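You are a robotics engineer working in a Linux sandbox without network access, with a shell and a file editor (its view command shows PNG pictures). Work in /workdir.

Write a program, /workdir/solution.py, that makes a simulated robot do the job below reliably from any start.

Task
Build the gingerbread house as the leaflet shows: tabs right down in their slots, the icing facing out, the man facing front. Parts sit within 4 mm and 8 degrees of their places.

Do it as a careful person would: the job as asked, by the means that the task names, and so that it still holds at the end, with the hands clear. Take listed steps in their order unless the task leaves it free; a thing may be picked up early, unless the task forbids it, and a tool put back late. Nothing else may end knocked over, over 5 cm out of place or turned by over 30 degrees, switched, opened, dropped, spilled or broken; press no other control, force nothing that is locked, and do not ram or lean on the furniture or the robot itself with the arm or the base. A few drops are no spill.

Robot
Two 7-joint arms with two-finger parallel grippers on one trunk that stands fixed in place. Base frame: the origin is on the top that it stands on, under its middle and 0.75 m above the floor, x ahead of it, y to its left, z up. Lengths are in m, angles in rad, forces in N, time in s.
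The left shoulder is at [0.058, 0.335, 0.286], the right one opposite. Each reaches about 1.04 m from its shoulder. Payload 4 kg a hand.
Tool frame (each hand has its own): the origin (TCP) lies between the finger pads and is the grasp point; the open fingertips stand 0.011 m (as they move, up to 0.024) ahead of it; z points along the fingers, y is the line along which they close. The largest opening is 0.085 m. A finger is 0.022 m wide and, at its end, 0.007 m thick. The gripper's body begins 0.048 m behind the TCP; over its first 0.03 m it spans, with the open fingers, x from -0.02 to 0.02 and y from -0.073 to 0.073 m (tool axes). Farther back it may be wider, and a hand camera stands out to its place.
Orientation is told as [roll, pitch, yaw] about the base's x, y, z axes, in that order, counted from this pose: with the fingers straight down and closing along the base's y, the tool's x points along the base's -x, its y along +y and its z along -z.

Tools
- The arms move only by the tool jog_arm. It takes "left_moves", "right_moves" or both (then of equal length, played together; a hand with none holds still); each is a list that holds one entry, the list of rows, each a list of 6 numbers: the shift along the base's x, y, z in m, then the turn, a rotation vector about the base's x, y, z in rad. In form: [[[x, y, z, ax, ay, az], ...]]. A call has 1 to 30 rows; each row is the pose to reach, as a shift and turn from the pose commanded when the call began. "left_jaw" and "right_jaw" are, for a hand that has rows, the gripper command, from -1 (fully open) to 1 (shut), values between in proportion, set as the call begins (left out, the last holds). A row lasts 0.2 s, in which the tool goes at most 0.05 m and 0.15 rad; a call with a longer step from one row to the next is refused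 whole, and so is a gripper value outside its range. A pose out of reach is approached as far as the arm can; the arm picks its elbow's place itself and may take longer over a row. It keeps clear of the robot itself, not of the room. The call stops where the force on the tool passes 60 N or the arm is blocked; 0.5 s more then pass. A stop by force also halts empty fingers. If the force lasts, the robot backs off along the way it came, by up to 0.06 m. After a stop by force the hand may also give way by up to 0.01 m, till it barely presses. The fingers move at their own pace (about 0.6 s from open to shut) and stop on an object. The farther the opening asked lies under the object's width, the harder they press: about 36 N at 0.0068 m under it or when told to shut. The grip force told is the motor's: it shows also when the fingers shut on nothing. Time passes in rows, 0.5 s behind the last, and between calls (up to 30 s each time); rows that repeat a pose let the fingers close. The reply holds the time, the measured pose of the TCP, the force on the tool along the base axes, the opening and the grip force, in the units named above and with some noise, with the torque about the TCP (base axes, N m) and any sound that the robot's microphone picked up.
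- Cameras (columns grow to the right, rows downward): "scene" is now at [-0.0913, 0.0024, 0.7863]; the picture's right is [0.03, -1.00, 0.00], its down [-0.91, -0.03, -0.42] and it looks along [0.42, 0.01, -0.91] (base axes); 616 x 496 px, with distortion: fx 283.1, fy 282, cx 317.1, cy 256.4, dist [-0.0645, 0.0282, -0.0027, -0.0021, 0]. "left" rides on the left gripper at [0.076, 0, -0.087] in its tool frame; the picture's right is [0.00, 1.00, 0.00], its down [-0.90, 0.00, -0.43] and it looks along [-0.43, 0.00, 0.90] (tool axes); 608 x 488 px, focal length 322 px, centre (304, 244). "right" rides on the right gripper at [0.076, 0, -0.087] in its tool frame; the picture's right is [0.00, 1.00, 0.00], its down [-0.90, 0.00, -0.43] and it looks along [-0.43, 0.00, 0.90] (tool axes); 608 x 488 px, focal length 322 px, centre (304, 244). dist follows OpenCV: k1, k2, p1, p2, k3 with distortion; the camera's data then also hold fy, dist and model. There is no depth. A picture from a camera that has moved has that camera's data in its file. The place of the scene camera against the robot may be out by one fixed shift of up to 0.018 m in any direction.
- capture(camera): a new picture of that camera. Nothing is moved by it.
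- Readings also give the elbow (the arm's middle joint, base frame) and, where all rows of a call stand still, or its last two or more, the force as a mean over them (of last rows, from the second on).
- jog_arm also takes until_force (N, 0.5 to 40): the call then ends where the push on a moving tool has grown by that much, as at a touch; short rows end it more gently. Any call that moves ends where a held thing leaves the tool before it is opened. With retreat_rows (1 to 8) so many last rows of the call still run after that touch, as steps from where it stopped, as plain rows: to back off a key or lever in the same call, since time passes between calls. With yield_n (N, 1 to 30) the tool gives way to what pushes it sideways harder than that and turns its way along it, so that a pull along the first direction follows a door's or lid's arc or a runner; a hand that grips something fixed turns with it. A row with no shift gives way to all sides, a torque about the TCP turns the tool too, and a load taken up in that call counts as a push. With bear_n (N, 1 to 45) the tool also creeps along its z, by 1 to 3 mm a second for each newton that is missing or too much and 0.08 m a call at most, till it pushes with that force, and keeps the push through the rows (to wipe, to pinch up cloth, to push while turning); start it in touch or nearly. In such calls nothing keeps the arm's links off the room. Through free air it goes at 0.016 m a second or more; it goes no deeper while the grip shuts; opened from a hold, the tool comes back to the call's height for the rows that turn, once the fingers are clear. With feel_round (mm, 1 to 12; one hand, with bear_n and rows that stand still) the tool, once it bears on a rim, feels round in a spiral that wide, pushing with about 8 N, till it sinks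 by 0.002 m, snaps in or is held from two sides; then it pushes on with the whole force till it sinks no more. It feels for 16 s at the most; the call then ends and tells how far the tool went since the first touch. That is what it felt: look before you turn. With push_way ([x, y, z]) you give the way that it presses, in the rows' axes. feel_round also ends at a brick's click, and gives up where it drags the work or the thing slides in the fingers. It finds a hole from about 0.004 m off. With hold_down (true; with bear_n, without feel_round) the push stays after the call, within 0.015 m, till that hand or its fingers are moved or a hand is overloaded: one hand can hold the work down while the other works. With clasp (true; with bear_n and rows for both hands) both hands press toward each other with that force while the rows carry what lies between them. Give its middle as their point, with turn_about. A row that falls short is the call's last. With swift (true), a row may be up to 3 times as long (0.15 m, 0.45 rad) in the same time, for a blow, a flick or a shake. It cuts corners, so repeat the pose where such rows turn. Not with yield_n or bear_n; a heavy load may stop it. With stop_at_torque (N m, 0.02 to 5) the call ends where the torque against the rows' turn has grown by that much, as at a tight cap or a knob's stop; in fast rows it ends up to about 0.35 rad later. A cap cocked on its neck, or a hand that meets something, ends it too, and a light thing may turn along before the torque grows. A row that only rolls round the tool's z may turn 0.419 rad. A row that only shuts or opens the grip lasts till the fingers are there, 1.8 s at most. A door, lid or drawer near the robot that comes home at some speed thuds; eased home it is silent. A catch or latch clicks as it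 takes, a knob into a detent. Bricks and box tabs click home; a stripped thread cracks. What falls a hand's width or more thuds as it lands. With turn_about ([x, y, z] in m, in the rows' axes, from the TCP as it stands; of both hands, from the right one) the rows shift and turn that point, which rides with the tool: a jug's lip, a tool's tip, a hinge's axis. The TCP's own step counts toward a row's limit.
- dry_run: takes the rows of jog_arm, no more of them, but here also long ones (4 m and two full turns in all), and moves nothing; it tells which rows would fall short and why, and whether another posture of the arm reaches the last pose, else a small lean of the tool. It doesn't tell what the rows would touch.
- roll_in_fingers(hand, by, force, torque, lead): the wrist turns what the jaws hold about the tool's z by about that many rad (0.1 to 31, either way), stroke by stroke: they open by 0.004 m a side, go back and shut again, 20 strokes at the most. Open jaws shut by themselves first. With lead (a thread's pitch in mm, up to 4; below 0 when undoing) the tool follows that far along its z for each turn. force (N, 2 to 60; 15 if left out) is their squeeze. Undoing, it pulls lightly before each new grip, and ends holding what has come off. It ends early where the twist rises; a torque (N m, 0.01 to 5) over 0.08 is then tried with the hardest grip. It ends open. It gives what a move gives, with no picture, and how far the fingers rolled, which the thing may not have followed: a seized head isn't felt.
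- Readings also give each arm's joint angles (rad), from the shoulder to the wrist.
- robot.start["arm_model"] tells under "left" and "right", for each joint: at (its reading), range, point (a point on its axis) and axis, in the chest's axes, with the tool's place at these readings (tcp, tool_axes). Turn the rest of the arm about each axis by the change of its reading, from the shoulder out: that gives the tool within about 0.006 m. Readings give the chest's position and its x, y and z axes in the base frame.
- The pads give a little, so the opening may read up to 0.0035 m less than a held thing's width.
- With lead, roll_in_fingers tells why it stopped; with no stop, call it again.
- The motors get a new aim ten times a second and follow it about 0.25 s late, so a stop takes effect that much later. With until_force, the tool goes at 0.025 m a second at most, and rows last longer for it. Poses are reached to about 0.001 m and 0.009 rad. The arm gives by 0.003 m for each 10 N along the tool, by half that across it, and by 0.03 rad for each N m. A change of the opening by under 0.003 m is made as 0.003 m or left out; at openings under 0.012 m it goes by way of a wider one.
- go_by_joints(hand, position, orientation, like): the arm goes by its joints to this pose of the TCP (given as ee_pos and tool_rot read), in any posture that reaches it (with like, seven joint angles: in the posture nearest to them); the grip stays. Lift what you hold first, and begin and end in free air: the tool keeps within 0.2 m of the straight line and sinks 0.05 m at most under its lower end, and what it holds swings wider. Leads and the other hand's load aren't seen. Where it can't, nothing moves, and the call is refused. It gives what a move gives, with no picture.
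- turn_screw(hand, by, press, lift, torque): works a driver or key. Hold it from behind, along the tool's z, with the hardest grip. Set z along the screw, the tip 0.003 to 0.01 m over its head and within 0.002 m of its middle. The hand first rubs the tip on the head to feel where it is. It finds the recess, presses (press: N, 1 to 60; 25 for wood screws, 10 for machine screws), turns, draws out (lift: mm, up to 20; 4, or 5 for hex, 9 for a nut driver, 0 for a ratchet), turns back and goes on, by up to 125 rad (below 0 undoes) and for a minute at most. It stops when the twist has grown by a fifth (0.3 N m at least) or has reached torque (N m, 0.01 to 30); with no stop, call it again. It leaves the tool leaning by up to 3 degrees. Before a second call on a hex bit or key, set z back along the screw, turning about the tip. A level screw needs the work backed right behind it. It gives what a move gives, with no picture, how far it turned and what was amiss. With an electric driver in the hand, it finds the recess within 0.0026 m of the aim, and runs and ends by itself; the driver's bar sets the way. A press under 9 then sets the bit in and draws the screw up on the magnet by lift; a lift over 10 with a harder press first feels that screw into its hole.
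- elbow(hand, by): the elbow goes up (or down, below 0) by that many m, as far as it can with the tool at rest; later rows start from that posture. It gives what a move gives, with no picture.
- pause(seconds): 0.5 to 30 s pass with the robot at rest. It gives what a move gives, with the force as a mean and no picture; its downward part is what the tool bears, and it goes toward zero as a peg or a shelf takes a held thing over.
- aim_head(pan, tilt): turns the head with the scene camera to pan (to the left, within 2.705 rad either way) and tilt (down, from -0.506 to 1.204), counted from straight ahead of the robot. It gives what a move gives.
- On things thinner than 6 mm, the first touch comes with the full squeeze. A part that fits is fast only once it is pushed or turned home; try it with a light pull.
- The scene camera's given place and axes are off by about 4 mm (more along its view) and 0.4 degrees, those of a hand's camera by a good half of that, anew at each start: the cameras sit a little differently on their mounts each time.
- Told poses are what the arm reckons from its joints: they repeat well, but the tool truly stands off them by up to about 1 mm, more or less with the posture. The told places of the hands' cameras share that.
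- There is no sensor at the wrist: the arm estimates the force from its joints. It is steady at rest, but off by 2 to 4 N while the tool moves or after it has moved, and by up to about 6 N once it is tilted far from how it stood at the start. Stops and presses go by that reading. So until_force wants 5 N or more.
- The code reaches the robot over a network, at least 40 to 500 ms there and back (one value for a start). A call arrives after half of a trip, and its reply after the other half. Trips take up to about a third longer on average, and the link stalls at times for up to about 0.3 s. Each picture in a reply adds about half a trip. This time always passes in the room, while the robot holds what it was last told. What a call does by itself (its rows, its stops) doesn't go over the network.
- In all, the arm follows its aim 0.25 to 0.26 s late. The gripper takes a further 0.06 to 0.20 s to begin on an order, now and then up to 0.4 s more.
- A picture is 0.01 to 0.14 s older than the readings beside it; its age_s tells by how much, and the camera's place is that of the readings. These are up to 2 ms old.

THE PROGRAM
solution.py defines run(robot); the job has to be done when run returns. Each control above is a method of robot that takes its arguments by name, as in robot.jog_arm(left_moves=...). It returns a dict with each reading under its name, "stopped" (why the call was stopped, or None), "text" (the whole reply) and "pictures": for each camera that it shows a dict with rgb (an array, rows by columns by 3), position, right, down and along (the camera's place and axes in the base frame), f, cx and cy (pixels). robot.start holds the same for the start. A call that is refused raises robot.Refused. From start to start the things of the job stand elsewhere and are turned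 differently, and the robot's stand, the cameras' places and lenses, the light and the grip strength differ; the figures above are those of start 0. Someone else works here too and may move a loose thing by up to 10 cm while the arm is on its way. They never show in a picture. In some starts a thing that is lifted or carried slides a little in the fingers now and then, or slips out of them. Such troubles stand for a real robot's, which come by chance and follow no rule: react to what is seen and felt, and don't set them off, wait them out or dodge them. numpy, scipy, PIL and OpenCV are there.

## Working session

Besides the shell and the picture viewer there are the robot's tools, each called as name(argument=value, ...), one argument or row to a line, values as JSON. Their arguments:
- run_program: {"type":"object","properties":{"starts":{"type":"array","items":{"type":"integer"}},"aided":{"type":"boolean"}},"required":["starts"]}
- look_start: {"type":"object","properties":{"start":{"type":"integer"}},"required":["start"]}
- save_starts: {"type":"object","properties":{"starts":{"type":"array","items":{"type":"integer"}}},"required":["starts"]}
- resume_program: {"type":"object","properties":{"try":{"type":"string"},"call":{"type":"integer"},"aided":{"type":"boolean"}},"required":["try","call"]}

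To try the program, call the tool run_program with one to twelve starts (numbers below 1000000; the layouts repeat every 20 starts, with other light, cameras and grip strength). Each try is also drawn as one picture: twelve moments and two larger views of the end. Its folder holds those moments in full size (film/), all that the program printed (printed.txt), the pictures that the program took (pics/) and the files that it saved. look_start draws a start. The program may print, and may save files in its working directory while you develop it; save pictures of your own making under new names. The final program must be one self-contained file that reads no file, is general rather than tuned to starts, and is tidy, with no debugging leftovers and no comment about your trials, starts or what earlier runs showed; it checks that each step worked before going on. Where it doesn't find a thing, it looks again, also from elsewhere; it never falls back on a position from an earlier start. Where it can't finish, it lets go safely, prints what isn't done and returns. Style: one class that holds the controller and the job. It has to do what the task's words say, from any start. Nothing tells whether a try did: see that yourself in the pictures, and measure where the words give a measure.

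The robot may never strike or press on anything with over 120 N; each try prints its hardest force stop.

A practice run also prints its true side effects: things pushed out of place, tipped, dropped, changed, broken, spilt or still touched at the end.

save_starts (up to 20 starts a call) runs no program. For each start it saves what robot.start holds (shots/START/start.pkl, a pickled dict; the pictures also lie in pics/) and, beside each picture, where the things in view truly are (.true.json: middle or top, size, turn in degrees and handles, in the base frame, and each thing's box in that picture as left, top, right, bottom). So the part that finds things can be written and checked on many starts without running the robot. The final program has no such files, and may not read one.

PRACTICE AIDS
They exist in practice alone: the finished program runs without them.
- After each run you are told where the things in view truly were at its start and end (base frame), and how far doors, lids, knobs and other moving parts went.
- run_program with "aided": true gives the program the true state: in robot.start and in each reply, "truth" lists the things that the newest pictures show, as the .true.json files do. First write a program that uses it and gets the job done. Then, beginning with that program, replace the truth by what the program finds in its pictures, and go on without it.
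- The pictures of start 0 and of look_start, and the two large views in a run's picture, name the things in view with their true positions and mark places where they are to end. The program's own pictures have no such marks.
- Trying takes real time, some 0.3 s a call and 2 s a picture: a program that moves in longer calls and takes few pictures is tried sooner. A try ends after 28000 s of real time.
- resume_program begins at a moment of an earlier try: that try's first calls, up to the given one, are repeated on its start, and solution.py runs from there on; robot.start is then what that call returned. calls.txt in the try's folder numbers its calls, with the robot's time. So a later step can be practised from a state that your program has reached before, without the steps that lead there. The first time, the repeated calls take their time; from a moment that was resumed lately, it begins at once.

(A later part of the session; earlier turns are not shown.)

View /workdir/runs/009_start108/film.png

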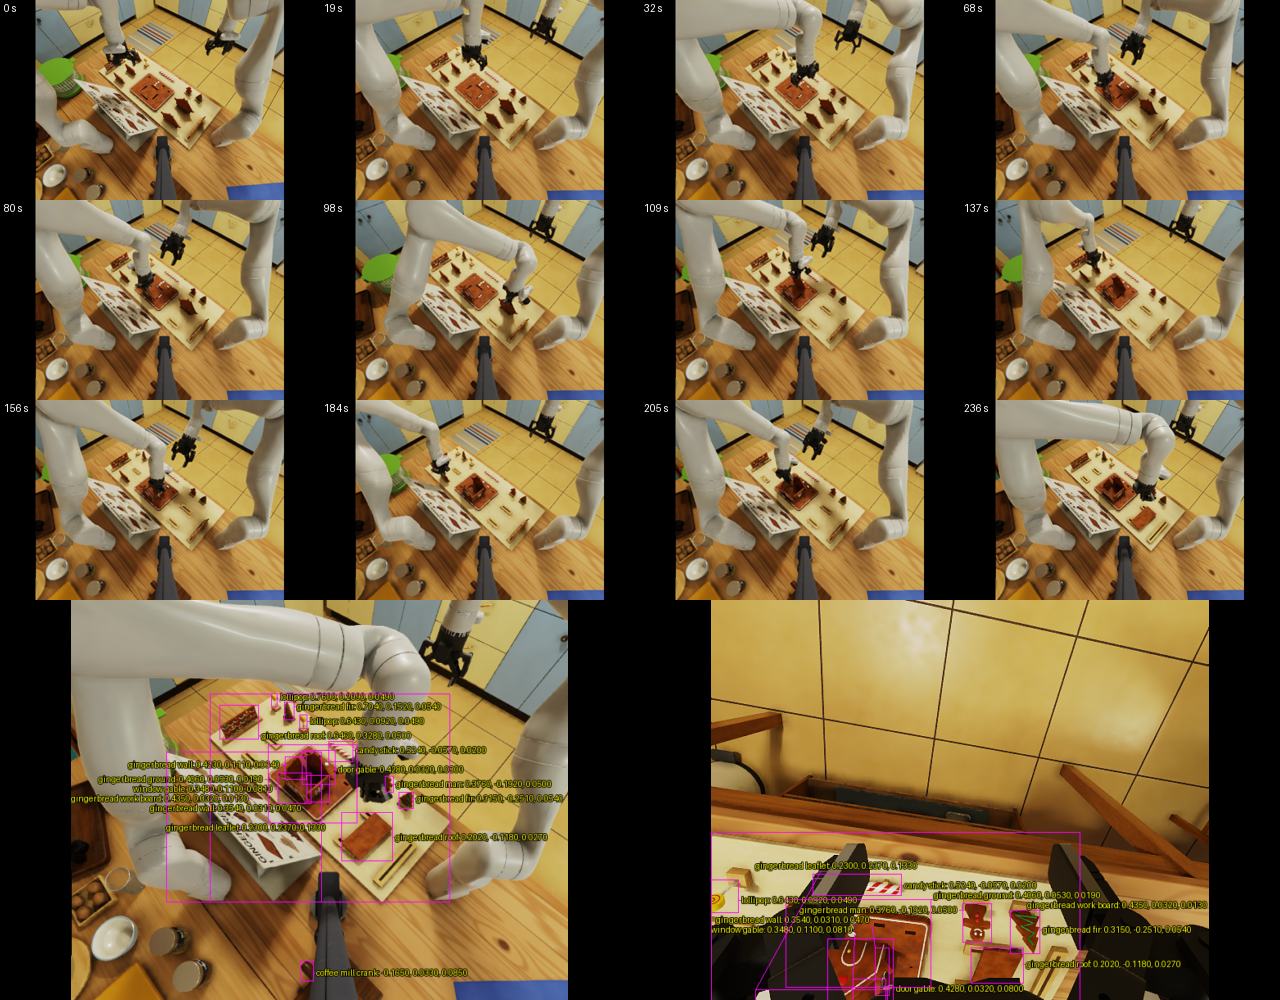

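```bash
cd /workdir; ls; wc -l src/*; cat build.py
```

```text
build.py
dev
m0.png
m1.png
m2.png
pics
runs
shots
solution.py
src
start0
tab.py
  455 src/a_vision.py
  472 src/b_job.py
   63 src/z_debug.py
  990 total
import sys
s=open('/workdir/src/a_vision.py').read()+open('/workdir/src/b_job.py').read()
open('/workdir/dev/sol.py','w').write(s)
if len(sys.argv)>1:
    d=open('/workdir/src/z_debug.py').read()
    if len(sys.argv)>2: d=d.replace('#HOOK',sys.argv[2])
    s+=d
open('/workdir/solution.py','w').write(s)
```

```bash
cd /workdir; cat src/a_vision.py
```

```text
"""Builds the gingerbread house: the left arm sets the parts, the right hand's camera watches.

Every part is known by its outline and its icing. It is found by matching that drawing against
colour maps of the pictures, and then measured by fitting the drawing's edges to them.
"""
from itertools import product
from types import SimpleNamespace as Record

import cv2
import numpy as np
from scipy.spatial.transform import Rotation

MM = 1e-3
DEG = np.pi / 180
X, Y, Z = np.eye(3)
GINGER, PALE, GREEN, YELLOW, RED = range(5)


# ---------------------------------------------------------------- poses (4 x 4 matrices)

def pose(shift=(0, 0, 0), turn=(0, 0, 0)):
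    out = np.eye(4)
    out[:3, :3] = Rotation.from_rotvec(turn).as_matrix()
    out[:3, 3] = shift
    return out


def turned(axis, degrees):
    return pose(turn=axis * degrees * DEG)


def inverse(frame):
    return np.linalg.inv(frame)


def apply(frame, points):
    return np.asarray(points) @ frame[:3, :3].T + frame[:3, 3]


def rotvec(frame):
    return Rotation.from_matrix(frame[:3, :3]).as_rotvec()


def unit(vectors):
    return vectors / np.maximum(np.linalg.norm(vectors, axis=-1, keepdims=True), 1e-12)


def lattice(shifts, turns):
    """All poses made of one of the shifts and one of the turns."""
    out = np.tile(np.array(turns), (len(shifts), 1, 1, 1))
    out[:, :, :3, 3] += np.asarray(shifts)[:, None]
    return out.reshape(-1, 4, 4)


def grid(*axes):
    return np.stack(np.meshgrid(*axes, indexing="ij"), -1).reshape(-1, len(axes))


def span(reach, step):
    return np.arange(-round(reach / step), round(reach / step) + 1) * step


# ---------------------------------------------------------------- drawings of the parts
# A part's frame: x to the right and z up as seen from its iced side, which faces -y.
# The origin is the middle of its lower end. Drawings are in mm.

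def arc(x, z, radius, first=0, last=360, pieces=16):
    angles = np.linspace(first, last, pieces + 1) * DEG
    return [(x + radius * np.cos(a), z + radius * np.sin(a)) for a in angles]


def oblong(x, z, width, height):
    corners = [(-1, -1), (1, -1), (1, 1), (-1, 1), (-1, -1)]
    return [(x + a * width / 2, z + b * height / 2) for a, b in corners]


def mirrored(half):
    return list(half) + [(-x, z) for x, z in reversed(half) if x] + [half[0]]


def trace(line, y, step):
    """Points along a line of the drawing, clear of its corners, with tangents and normals."""
    points, tangents = [], []
    line = np.array([(x, y, z) for x, z in line], float)
    for a, b in zip(line, line[1:]):
        length = np.linalg.norm(b - a)
        inner = max(length - 2, 0)
        count = int(inner / step) + 1
        places = (length - inner) / 2 + inner * (np.arange(count) + 0.5) / count
        points.append(a + np.outer(places / length, b - a))
        tangents.append(np.tile((b - a) / length, (count, 1)))
    tangents = np.vstack(tangents)
    return np.vstack(points) * MM, tangents, np.cross(tangents, -Y)


def table(*columns):
    count = len(columns[0])
    return np.hstack([np.broadcast_to(c, (count, 3 if np.ndim(c) else 1)) for c in columns])


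def mark(points, tangents, face, ink, radius=0.0):
    """Edge rows: point, tangent (ink to its left), shown face, hidden face, slant, radius, ink."""
    return table(points, tangents, face, -face, 0.25 if face.any() else -1, radius * MM, ink)


def rim(points, tangents, one, other, ink):
    """Edge rows of a ridge between two faces; it is an outline where just one of them shows."""
    side = np.sign((np.cross(tangents, one) * other).sum(-1, keepdims=True))
    return np.vstack([table(points, tangents * side, one, other, 0, 0, ink),
                      table(points, -tangents * side, other, one, 0, 0, ink)])


def distance_map(outline):
    """Signed distance to an outline, on a half millimetre grid that starts at the given corner."""
    corner = np.min(outline, 0) - 40
    size = ((np.max(outline, 0) + 40 - corner) * 2).astype(int)
    inside = np.zeros(size[::-1], np.uint8)
    cv2.fillPoly(inside, [np.round((outline - corner) * 32).astype(np.int32)], 1, shift=4)
    distance = cv2.distanceTransform(1 - inside, cv2.DIST_L2, 5)
    distance -= cv2.distanceTransform(inside, cv2.DIST_L2, 5)
    return corner * MM, distance * MM / 2


def plate(outline, icing=(), sweets=(), slots=(), thickness=8.0, ink=GINGER, piping=PALE,
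          step=2.0, inset=2.0):
    """A flat part. Its probes are rows of: a point on an ink, one beside it, the face, the ink."""
    half, outline = thickness / 2, np.array(outline, float)
    edges, probes = [], []
    for side in (-1, 1):
        points, tangents, normals = trace(outline, side * half, step)
        edges.append(rim(points, tangents, side * Y, normals, ink))
    sides = np.cross(unit(np.insert(np.diff(outline, axis=0), 1, 0, axis=1)), -Y)
    for (x, z), before, after in zip(outline, np.roll(sides, 1, 0), sides):
        if np.cross(before, after)[1] < -0.3:
            edges.append(rim(np.array([(x, y, z) for y in (-2, 0, 2)]) * MM, Y, before, after, ink))
    points, _, normals = trace(outline, 0, 3 * step)
    probes.append(table(points - inset * MM * normals, points + (4 + inset) * MM * normals, 0 * Y, ink))
    for line in icing:
        points, tangents, _ = trace(line, -half - 0.3, 1.5 * step)
        edges += [mark(points, side * tangents, -Y, piping, 1.4) for side in (-1, 1)]
        points, _, normals = trace(line, -half - 0.5, 4 * step)
        probes += [table(points, points + side * 5 * MM * normals, -Y, piping) for side in (-1, 1)]
    for x, z, radius, proud, colour in sweets:
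        points, tangents, normals = trace(arc(x, z, radius, pieces=12), -half - proud / 2, step)
        edges.append(mark(points, tangents, -Y, colour))
        points, normals = points[::2], normals[::2] * MM
        probes.append(table(points - 0.7 * radius * normals, points + 4 * normals, -Y, colour))
    for line in slots:
        edges.append(mark(*trace(line[::-1], -half, step / 2)[:2], -Y, ink))
    corner, distance = distance_map(outline)
    low, high = (np.insert(f(outline, 0), 1, y) * MM for f, y in ((np.min, -half), (np.max, half)))
    return Record(edges=np.vstack(edges), probes=np.vstack(probes), ink=ink, corner=corner,
                  distance=distance, low=low, high=high, middle=(low + high) / 2)


def lollipop():
    shape = plate(arc(0, 59.8, 14, pieces=20), thickness=10, ink=YELLOW)
    points, tangents, normals = trace([(0, 1), (0, 45)], 0, 1.0)
    rod = [mark(points, side * tangents, 0 * Y, PALE, 2.3) for side in (-1, 1)]
    beside = [table(points, points + side * 6 * MM * normals, 0 * Y, PALE)[::8] for side in (-1, 1)]
    shape.edges, shape.probes = np.vstack([shape.edges] + rod), np.vstack([shape.probes] + beside)
    outline = [(2.3, 0)] + arc(0, 59.8, 14, -80, 260) + [(-2.3, 0)]
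    shape.corner, shape.distance = distance_map(np.array(outline))
    shape.low[2] = 0
    return shape


def candy_stick():
    shape = plate(oblong(0, 8, 140, 16), thickness=16, ink=RED)
    points, tangents, _ = trace([(-70, 8), (70, 8)], 0, 1.0)
    edges = [mark(points, side * tangents, 0 * Y, RED, 8) for side in (-1, 1)]
    around = np.array([(0, y, z) for y, z in arc(0, 0, 1, pieces=48)[1:]])
    for side in (-1, 1):
        ring = (around * 8 + (side * 69.7, 0, 8)) * MM
        edges.append(table(ring, side * np.cross(around, X), around, 0 * Y, 0.3, 0, RED))
    core = grid(np.linspace(-68, 68, 35), (-3, 3), (11,))
    ends = grid((-69, -66, -63, -60, 60, 63, 66, 69), (-4, 0, 4), (11,))
    probes = [table(core * MM, core * (1, 5, 1) * MM, 0 * Y, RED),
              table(ends * MM, (ends + np.sign(ends) * (13, 0, 0)) * MM, 0 * Y, RED)]
    shape.edges, shape.probes = np.vstack(edges), np.vstack(probes)
    return shape


def kit():
    gable = mirrored([(29.6, 0), (29.6, 9.6), (54.5, 9.6), (54.5, 39.5), (73.3, 55), (68.5, 60.5),
                      (61.7, 54.7), (13, 112.7), (13, 126.5), (8.7, 126.5), (8.7, 115)])
    trim = [(48, 13), (48, 61.5), (0, 110), (-48, 61.5), (-48, 13)]
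    doorway = [(16, 12)] + arc(0, 39, 16, 0, 180, 8) + [(-16, 12)]
    scallops = [arc(x, z, 12, 180, 360, 5)[:5 if x == 60 else 6]
                for x in range(-60, 61, 24) for z in (24.5, 46.5, 68.5)]
    tiles = [(-60, 68, GREEN), (-12, 68, RED), (36, 68, YELLOW),
             (-36, 46, YELLOW), (12, 46, GREEN), (60, 46, RED),
             (-60, 24, RED), (-12, 24, YELLOW), (36, 24, GREEN)]
    slots = [oblong(0, v, 60.8, 8.8) for v in (-28, 72)]
    slots += [oblong(u, 22, 8.8, 50.8) for u in (-51, 51)]
    slots += [oblong(u, v, 18.8, 8.8) for u, v in ((-92, -68), (92, -68), (-36, -78))]
    slots += [arc(u, 30, 2.7, pieces=8) for u in (-103.5, 103.5)]
    border = [[(-105, v), (105, v)] for v in (-95, 95)] + [[(u, -80), (u, 80)] for u in (-120, 120)]
    return {
        "ground": plate(mirrored([(115, -100), (125, -90), (125, 90), (115, 100)]), border,
                        [(u, v, 7, 2, PALE) for u, v in ((12, -46), (16, -63), (12, -80))],
                        slots, thickness=12, step=4.0, inset=13),
        "door gable": plate(gable, [trim, doorway], [(0, 78.5, 7.3, 3, RED)]),
        "window gable": plate(gable, [trim, arc(0, 53.5, 18.7), [(-17, 53.5), (17, 53.5)],
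                                      [(0, 36.5), (0, 70.5)]]),
        "roof": plate(oblong(0, 38, 149.4, 75.4), scallops,
                      [(x, z, 5, 2, colour) for x, z, colour in tiles], step=3.0),
        "wall": plate(mirrored([(24.6, 0), (24.6, 9.6), (44.8, 9.6), (44.8, 61.2)]),
                      [oblong(0, 34.3, 30, 26), [(-14, 34.3), (14, 34.3)], [(0, 22), (0, 46)]],
                      [(x, 34.3, 5.2, 3, GREEN) for x in (-31, 31)]),
        "fir": plate(mirrored([(8.7, 0), (8.7, 9.6), (11.3, 9.6), (11.3, 17.5), (25.3, 17.5),
                               (13, 39.5), (19.5, 39.5), (7.5, 59.5), (12.5, 59.5), (0, 83)]),
                     [[(-19, 20), (19, 20), (-10, 32), (12, 41), (-6, 51.5), (5.5, 62), (0, 72)]],
                     piping=GREEN, step=1.5),
        "man": plate(mirrored([(8.7, 0), (8.7, 9.6), (17.3, 9.6), (17.3, 17), (11.3, 33),
                               (11.3, 40), (21.7, 40), (21.7, 49)] + arc(0, 63.5, 12, -60, 75, 5)),
                     [arc(0, 63.5, 6, 210, 330, 3)],
                     [(0, z, 2.8, 2, RED) for z in (33, 43)], step=1.5),
        "lollipop": lollipop(),
        "candy stick": candy_stick(),
    }


def distance_to(shape, points):
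    """How far points, given in a part's frame, lie outside it (below 0: inside)."""
    cell = ((points[..., ::2] - shape.corner) * 2 / MM).round().astype(int)
    rows, columns = shape.distance.shape
    flat = shape.distance[cell[..., 1].clip(0, rows - 1), cell[..., 0].clip(0, columns - 1)]
    deep = np.abs(points[..., 1]) - shape.high[1]
    return np.where((flat > 0) & (deep > 0), np.hypot(flat, deep), np.maximum(flat, deep))


# ---------------------------------------------------------------- the hand

DOWN = np.diag([-1.0, 1.0, -1.0, 1.0])
MOUNT = pose((0.0757, 0, -0.0874)) @ turned(Y, -25.47) @ turned(Z, 90)


def hand_boxes(opening):
    """Points of boxes that cover a hand, in its tool frame: first the fingers', last the wrist's."""
    gap = opening / 2 / MM
    tip = 24.5 - 13.5 * (gap / 42.5) ** 2
    finger = [(11, gap, gap + 7, tip - 38, tip), (11, gap, gap + 14, tip - 40, tip - 5),
              (15, gap, gap + 31, tip - 54, tip - 38), (20, gap * 0.8, 55 + gap / 2, -55, tip - 54)]
    boxes = [((-x, x), (side * y0, side * y1), (z0, z1))
             for x, y0, y1, z0, z1 in finger for side in (-1, 1)]
    boxes += [((-20, 20), (-72, 72), (-85, -48)), ((-40, 40), (-43, 43), (-200, -70)),
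              ((-58, -38), (-18, 18), (-125, -78)), ((40, 102), (-20, 20), (-125, -72)),
              ((40, 90), (-48, 48), (-175, -148)), ((-48, 48), (-48, 48), (-340, -200))]
    return [grid(*[np.linspace(a, b, 2 + int(abs(b - a) / 9)) for a, b in box]) * MM
            for box in boxes]


# ---------------------------------------------------------------- pictures

def ramp(values, none, full):
    return np.clip((values - none) / (full - none), 0, 1)


def ink_maps(rgb):
    """How much each pixel looks like each of the kit's colours."""
    r, g, b = cv2.GaussianBlur(rgb.astype(np.float32), (0, 0), 0.6).transpose(2, 0, 1) + 3
    green, blue = g / r, b / r
    red = ramp(green, 0.62, 0.45) * ramp(green - blue, 0.14, 0.07) * ramp(r, 50, 80)
    return np.stack([ramp(green, 0.66, 0.53) * ramp(r, 20, 35) * (1 - red),
                     ramp(blue, 0.42, 0.65) * ramp(np.minimum(r, g), 60, 95),
                     ramp(green, 1.0, 1.35) * ramp(g, 30, 45),
                     ramp(blue, 0.36, 0.22) * ramp(green, 0.58, 0.68) * ramp(r, 60, 90),
                     red])


def make_view(picture, hand=None, tools=None, openings=None, mount=np.eye(4)):
    """A picture made ready for measuring, with the hands in it masked out."""
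    rgb, f = picture["rgb"], picture["f"]
    lens = np.array([[f, 0, picture["cx"] - 0.5], [0, f, picture["cy"] - 0.5], [0, 0, 1]])
    if "dist" in picture:
        true_lens = lens.copy()
        true_lens[1, 1] = picture.get("fy", f)
        rgb = cv2.undistort(rgb, true_lens, np.array(picture["dist"]), None, lens)
    if hand:
        camera = tools[hand] @ mount @ MOUNT
    else:
        camera = pose(picture["position"])
        camera[:3, :3] = np.array([picture[axis] for axis in ("right", "down", "along")]).T
    clear = np.zeros(rgb.shape[:2], np.uint8)
    clear[3:-32 if hand else -3, 3:-3] = 1
    for owner, tool in (tools or {}).items():
        for box in hand_boxes(openings[owner])[:8 if owner == hand else None]:
            points = apply(inverse(camera) @ tool, box)
            points = points[points[:, 2] > 0.01]
            if len(points):
                hull = cv2.convexHull(project(lens, points).astype(np.int32))
                cv2.fillConvexPoly(clear, hull, 0)
    return Record(hand=hand, tool=tools[hand] if hand else None, camera=camera, lens=lens,
                  light=(rgb.astype(np.float32) / 255) ** 2.2, inks=ink_maps(rgb),
                  clear=cv2.erode(clear, np.ones((5, 5))).astype(bool))


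def project(lens, points):
    return points[..., :2] / np.maximum(points[..., 2:], 1e-3) * lens[0, 0] + lens[:2, 2]


def cells(view, pixels):
    rows, columns = view.clear.shape
    pixels = (pixels + 0.5).astype(np.int32)
    return pixels[..., 1].clip(0, rows - 1), pixels[..., 0].clip(0, columns - 1)


def seen_at(view, poses, points):
    """The pixels of a part's points for each of many poses."""
    frames = (inverse(view.camera) @ poses)[:, :3].astype(np.float32)
    placed = frames @ np.c_[points, np.ones(len(points))].T.astype(np.float32)
    return cells(view, project(view.lens.astype(np.float32), placed.transpose(0, 2, 1)))


def likeness(views, shape, poses, slant=0.3):
    """For each pose, from 0 to 1: how well the part's drawing matches the pictures' colours."""
    on, beside, faces, inks = np.split(shape.probes, [3, 6, 9], axis=1)
    inks = inks[:, 0].astype(int)
    total, count = np.zeros(len(poses)), np.zeros(len(poses))
    for view, first in product(views, range(0, len(poses), 2000)):
        some = poses[first:first + 2000]
        sight = view.camera[:3, 3] - some[:, :3] @ np.r_[shape.middle, 1]
        sight = unit(np.einsum("ni,nij->nj", sight, some[:, :3, :3]))
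        inner, outer = seen_at(view, some, on), seen_at(view, some, beside)
        used = view.clear[inner] & view.clear[outer] & (np.abs(sight[:, 1:2]) >= slant)
        shown = sight @ faces.T >= 0
        contrast = view.inks[(inks, *inner)] - view.inks[(inks, *outer)]
        total[first:first + 2000] += (contrast * used * shown).sum(1)
        count[first:first + 2000] += (used * np.where(shown, 1, 0.3)).sum(1)
    return total / (count + 0.3 * len(inks))


def promising(views, shape, poses, share):
    """The poses at which the part's body would mostly lie on its own colour."""
    own = shape.probes[shape.probes[:, 9] == shape.ink, :3]
    body = own[np.linspace(0, len(own) - 1, 8).astype(int)] * 0.6 + shape.middle * 0.4
    total, count = np.zeros(len(poses)), np.zeros(len(poses))
    for view in views:
        where = seen_at(view, poses, body)
        total += (cv2.dilate(view.inks[shape.ink], np.ones((5, 5)))[where] * view.clear[where]).sum(1)
        count += view.clear[where].sum(1)
    return poses[total > share * np.maximum(count, 6)]


def blocked(eye, points, thing, margin):
    """Whether the sight lines from the eye to the points pass through a thing."""
    shape, into = thing.shape, inverse(thing.pose)
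    points = apply(into, points)
    rays = unit(apply(into, eye) - points) + 1e-9
    ends = np.stack([shape.low - margin - points, shape.high + margin - points]) / rays
    near, far = np.maximum(ends.min(0).max(1), 2 * MM), ends.max(0).min(1)
    out = far > near
    steps = near[out, None] + (far - near)[out, None] * np.linspace(0.02, 0.98, 16)
    marched = points[out, None] + steps[..., None] * rays[out, None]
    out[out] = (distance_to(shape, marched) < margin + 0.2 * MM).any(1)
    return out


def visible_edges(view, thing, things):
    edges, eye = thing.shape.edges, view.camera[:3, 3]
    sight = unit(apply(inverse(thing.pose), eye) - edges[:, :3])
    edges = edges[((sight * edges[:, 6:9]).sum(1) > edges[:, 12])
                  & ((sight * edges[:, 9:12]).sum(1) <= 0)]
    points = apply(thing.pose, edges[:, :3])
    keep = view.clear[cells(view, project(view.lens, apply(inverse(view.camera), points)))]
    keep &= (edges[:, 12] != 0) | ~blocked(eye, points, thing, -0.8 * MM)
    for other in things:
        if other is not thing and other.pose is not None:
            keep &= ~blocked(eye, points, other, 1.5 * MM)
    return edges[keep]


def measure_edges(view, frame, edges, reach):
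    """Looks across each edge for its colour step: offsets (pixels), weights, points, normals."""
    points = apply(frame, edges[:, :3])
    outward = unit(np.cross(points, edges[:, 3:6] @ frame[:3, :3].T))
    points = points + edges[:, 13:14] * outward
    normals = unit(outward[:, :2])
    offsets = span(reach + 2, 0.5)
    line = project(view.lens, points)[:, None] + offsets[:, None] * normals[:, None]
    aside = (normals[:, ::-1] * (1, -1))[:, None]
    left, middle, right = (cv2.remap(view.light, (line + k * aside).astype(np.float32), None,
                                     cv2.INTER_LINEAR) for k in (-1, 0, 1))
    profile = (left + middle + right) / 3
    step = np.linalg.norm(profile[:, 2:] - profile[:, :-2], axis=-1)
    before, peak, after = step[:, 1:-5], step[:, 3:-3], step[:, 5:-1]
    askew = np.linalg.norm(left - right, axis=-1)[:, 4:-4] / 2
    level = np.linalg.norm(profile[:, 4:-4], axis=-1) + 0.02
    ink = view.inks[(edges[:, 14:].astype(int), *cells(view, line))]
    inside, outside = np.maximum(ink[:, :-8], ink[:, 2:-6]), np.minimum(ink[:, 8:], ink[:, 6:-2])
    trust = ramp((peak - 1.5 * askew) / level, 0.06, 0.3) * inside * (1 - 0.6 * outside)
    trust *= (peak >= step[:, 2:-4]) & (peak > step[:, 4:-2])
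    merit = trust * np.sqrt(peak) * np.exp(-0.5 * (offsets[4:-4] / reach) ** 2)
    best = np.arange(len(edges)), merit.argmax(1)
    bend = np.minimum(before - 2 * peak + after, -1e-6)[best]
    found = offsets[4:-4][best[1]] + np.clip((before - after)[best] / (2 * bend), -1, 1)
    return found, trust[best], points, normals


def motion_rows(pulls, points, frame):
    """How edge offsets change as the points shift and turn with a frame given in camera axes."""
    pulls = pulls @ frame[:3, :3]
    return np.c_[pulls, np.cross(apply(inverse(frame), points), pulls)]


def fit(views, things, loose, anchors=(), mounts=None, wobble=(0.5 * MM, 1e-3), reach=6):
    """Moves the loose things, and the cameras a little, till their edges lie on the pictures'.

    loose lists (thing, frame, spread): how far it may shift along and turn about that frame's axes.
    Anchors stay put and steady the cameras; all things may hide each other. With mounts, the way
    the cameras sit on the hands is corrected too. Each loose thing gets its match: the share of
    its visible edges that were found, and their number.
    """
    hands = sorted(mounts or ())
    spreads = [spread for _, _, spread in loose] + [np.repeat(wobble, 3)] * len(views)
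    spreads = np.ravel(spreads + [np.repeat((3 * MM, 6e-3), 3)] * len(hands))
    state = np.zeros((len(spreads) // 6, 6))
    starts = [inverse(frame) @ thing.pose for thing, frame, _ in loose]
    seats = [inverse(view.tool) @ view.camera for view in views]
    measured = [thing for thing, _, _ in loose] + list(anchors)
    reaches = [reach, reach, reach * 0.7, reach * 0.5, 2.5, 2, 2, 2]
    for round_, width in enumerate(reaches):
        if round_ in (0, 3):
            edges = [[visible_edges(view, thing, things) for thing in measured] for view in views]
        normal, pull = np.diag(spreads ** -2.0), -state.ravel() / spreads ** 2
        tally = np.zeros((len(measured), 2))
        for (v, view), (t, thing) in product(enumerate(views), enumerate(measured)):
            if len(edges[v][t]) == 0:
                continue
            into = inverse(view.camera)
            found, trust, points, normals = measure_edges(view, into @ thing.pose, edges[v][t], width)
            depth = points[:, 2:]
            pulls = np.c_[normals, -(normals * points[:, :2]).sum(1, keepdims=True) / depth]
            pulls *= view.lens[0, 0] / depth
            rows = np.zeros((len(found), *state.shape))
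            rows[:, len(loose) + v] = -motion_rows(pulls, points, inverse(seats[v]))
            if hands:
                rows[:, len(loose) + len(views) + hands.index(view.hand)] = rows[:, len(loose) + v]
            if t < len(loose):
                rows[:, t] = motion_rows(pulls, points, into @ loose[t][1])
            rows = rows.reshape(len(found), -1)
            weight = trust / (1 + (found / (0.35 * width)) ** 2) ** 2
            normal += rows.T @ (weight[:, None] * rows)
            pull += rows.T @ (weight * found)
            tally[t] += ((trust > 0.15) & (np.abs(found) < 1)).sum(), len(found)
        state += np.linalg.solve(normal, pull).reshape(-1, 6)
        moves = [pose(x[:3], x[3:]) for x in state]
        for (thing, frame, _), move, start, (hits, count) in zip(loose, moves, starts, tally):
            thing.pose, thing.match, thing.edges = frame @ move @ start, hits / max(count, 1), hits
        mended = dict(zip(hands, moves[len(loose) + len(views):]))
        for view, move, seat in zip(views, moves[len(loose):], seats):
            view.camera = view.tool @ move @ mended.get(view.hand, np.eye(4)) @ seat
    for hand in hands:
        mounts[hand] = mended[hand] @ mounts[hand]
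```

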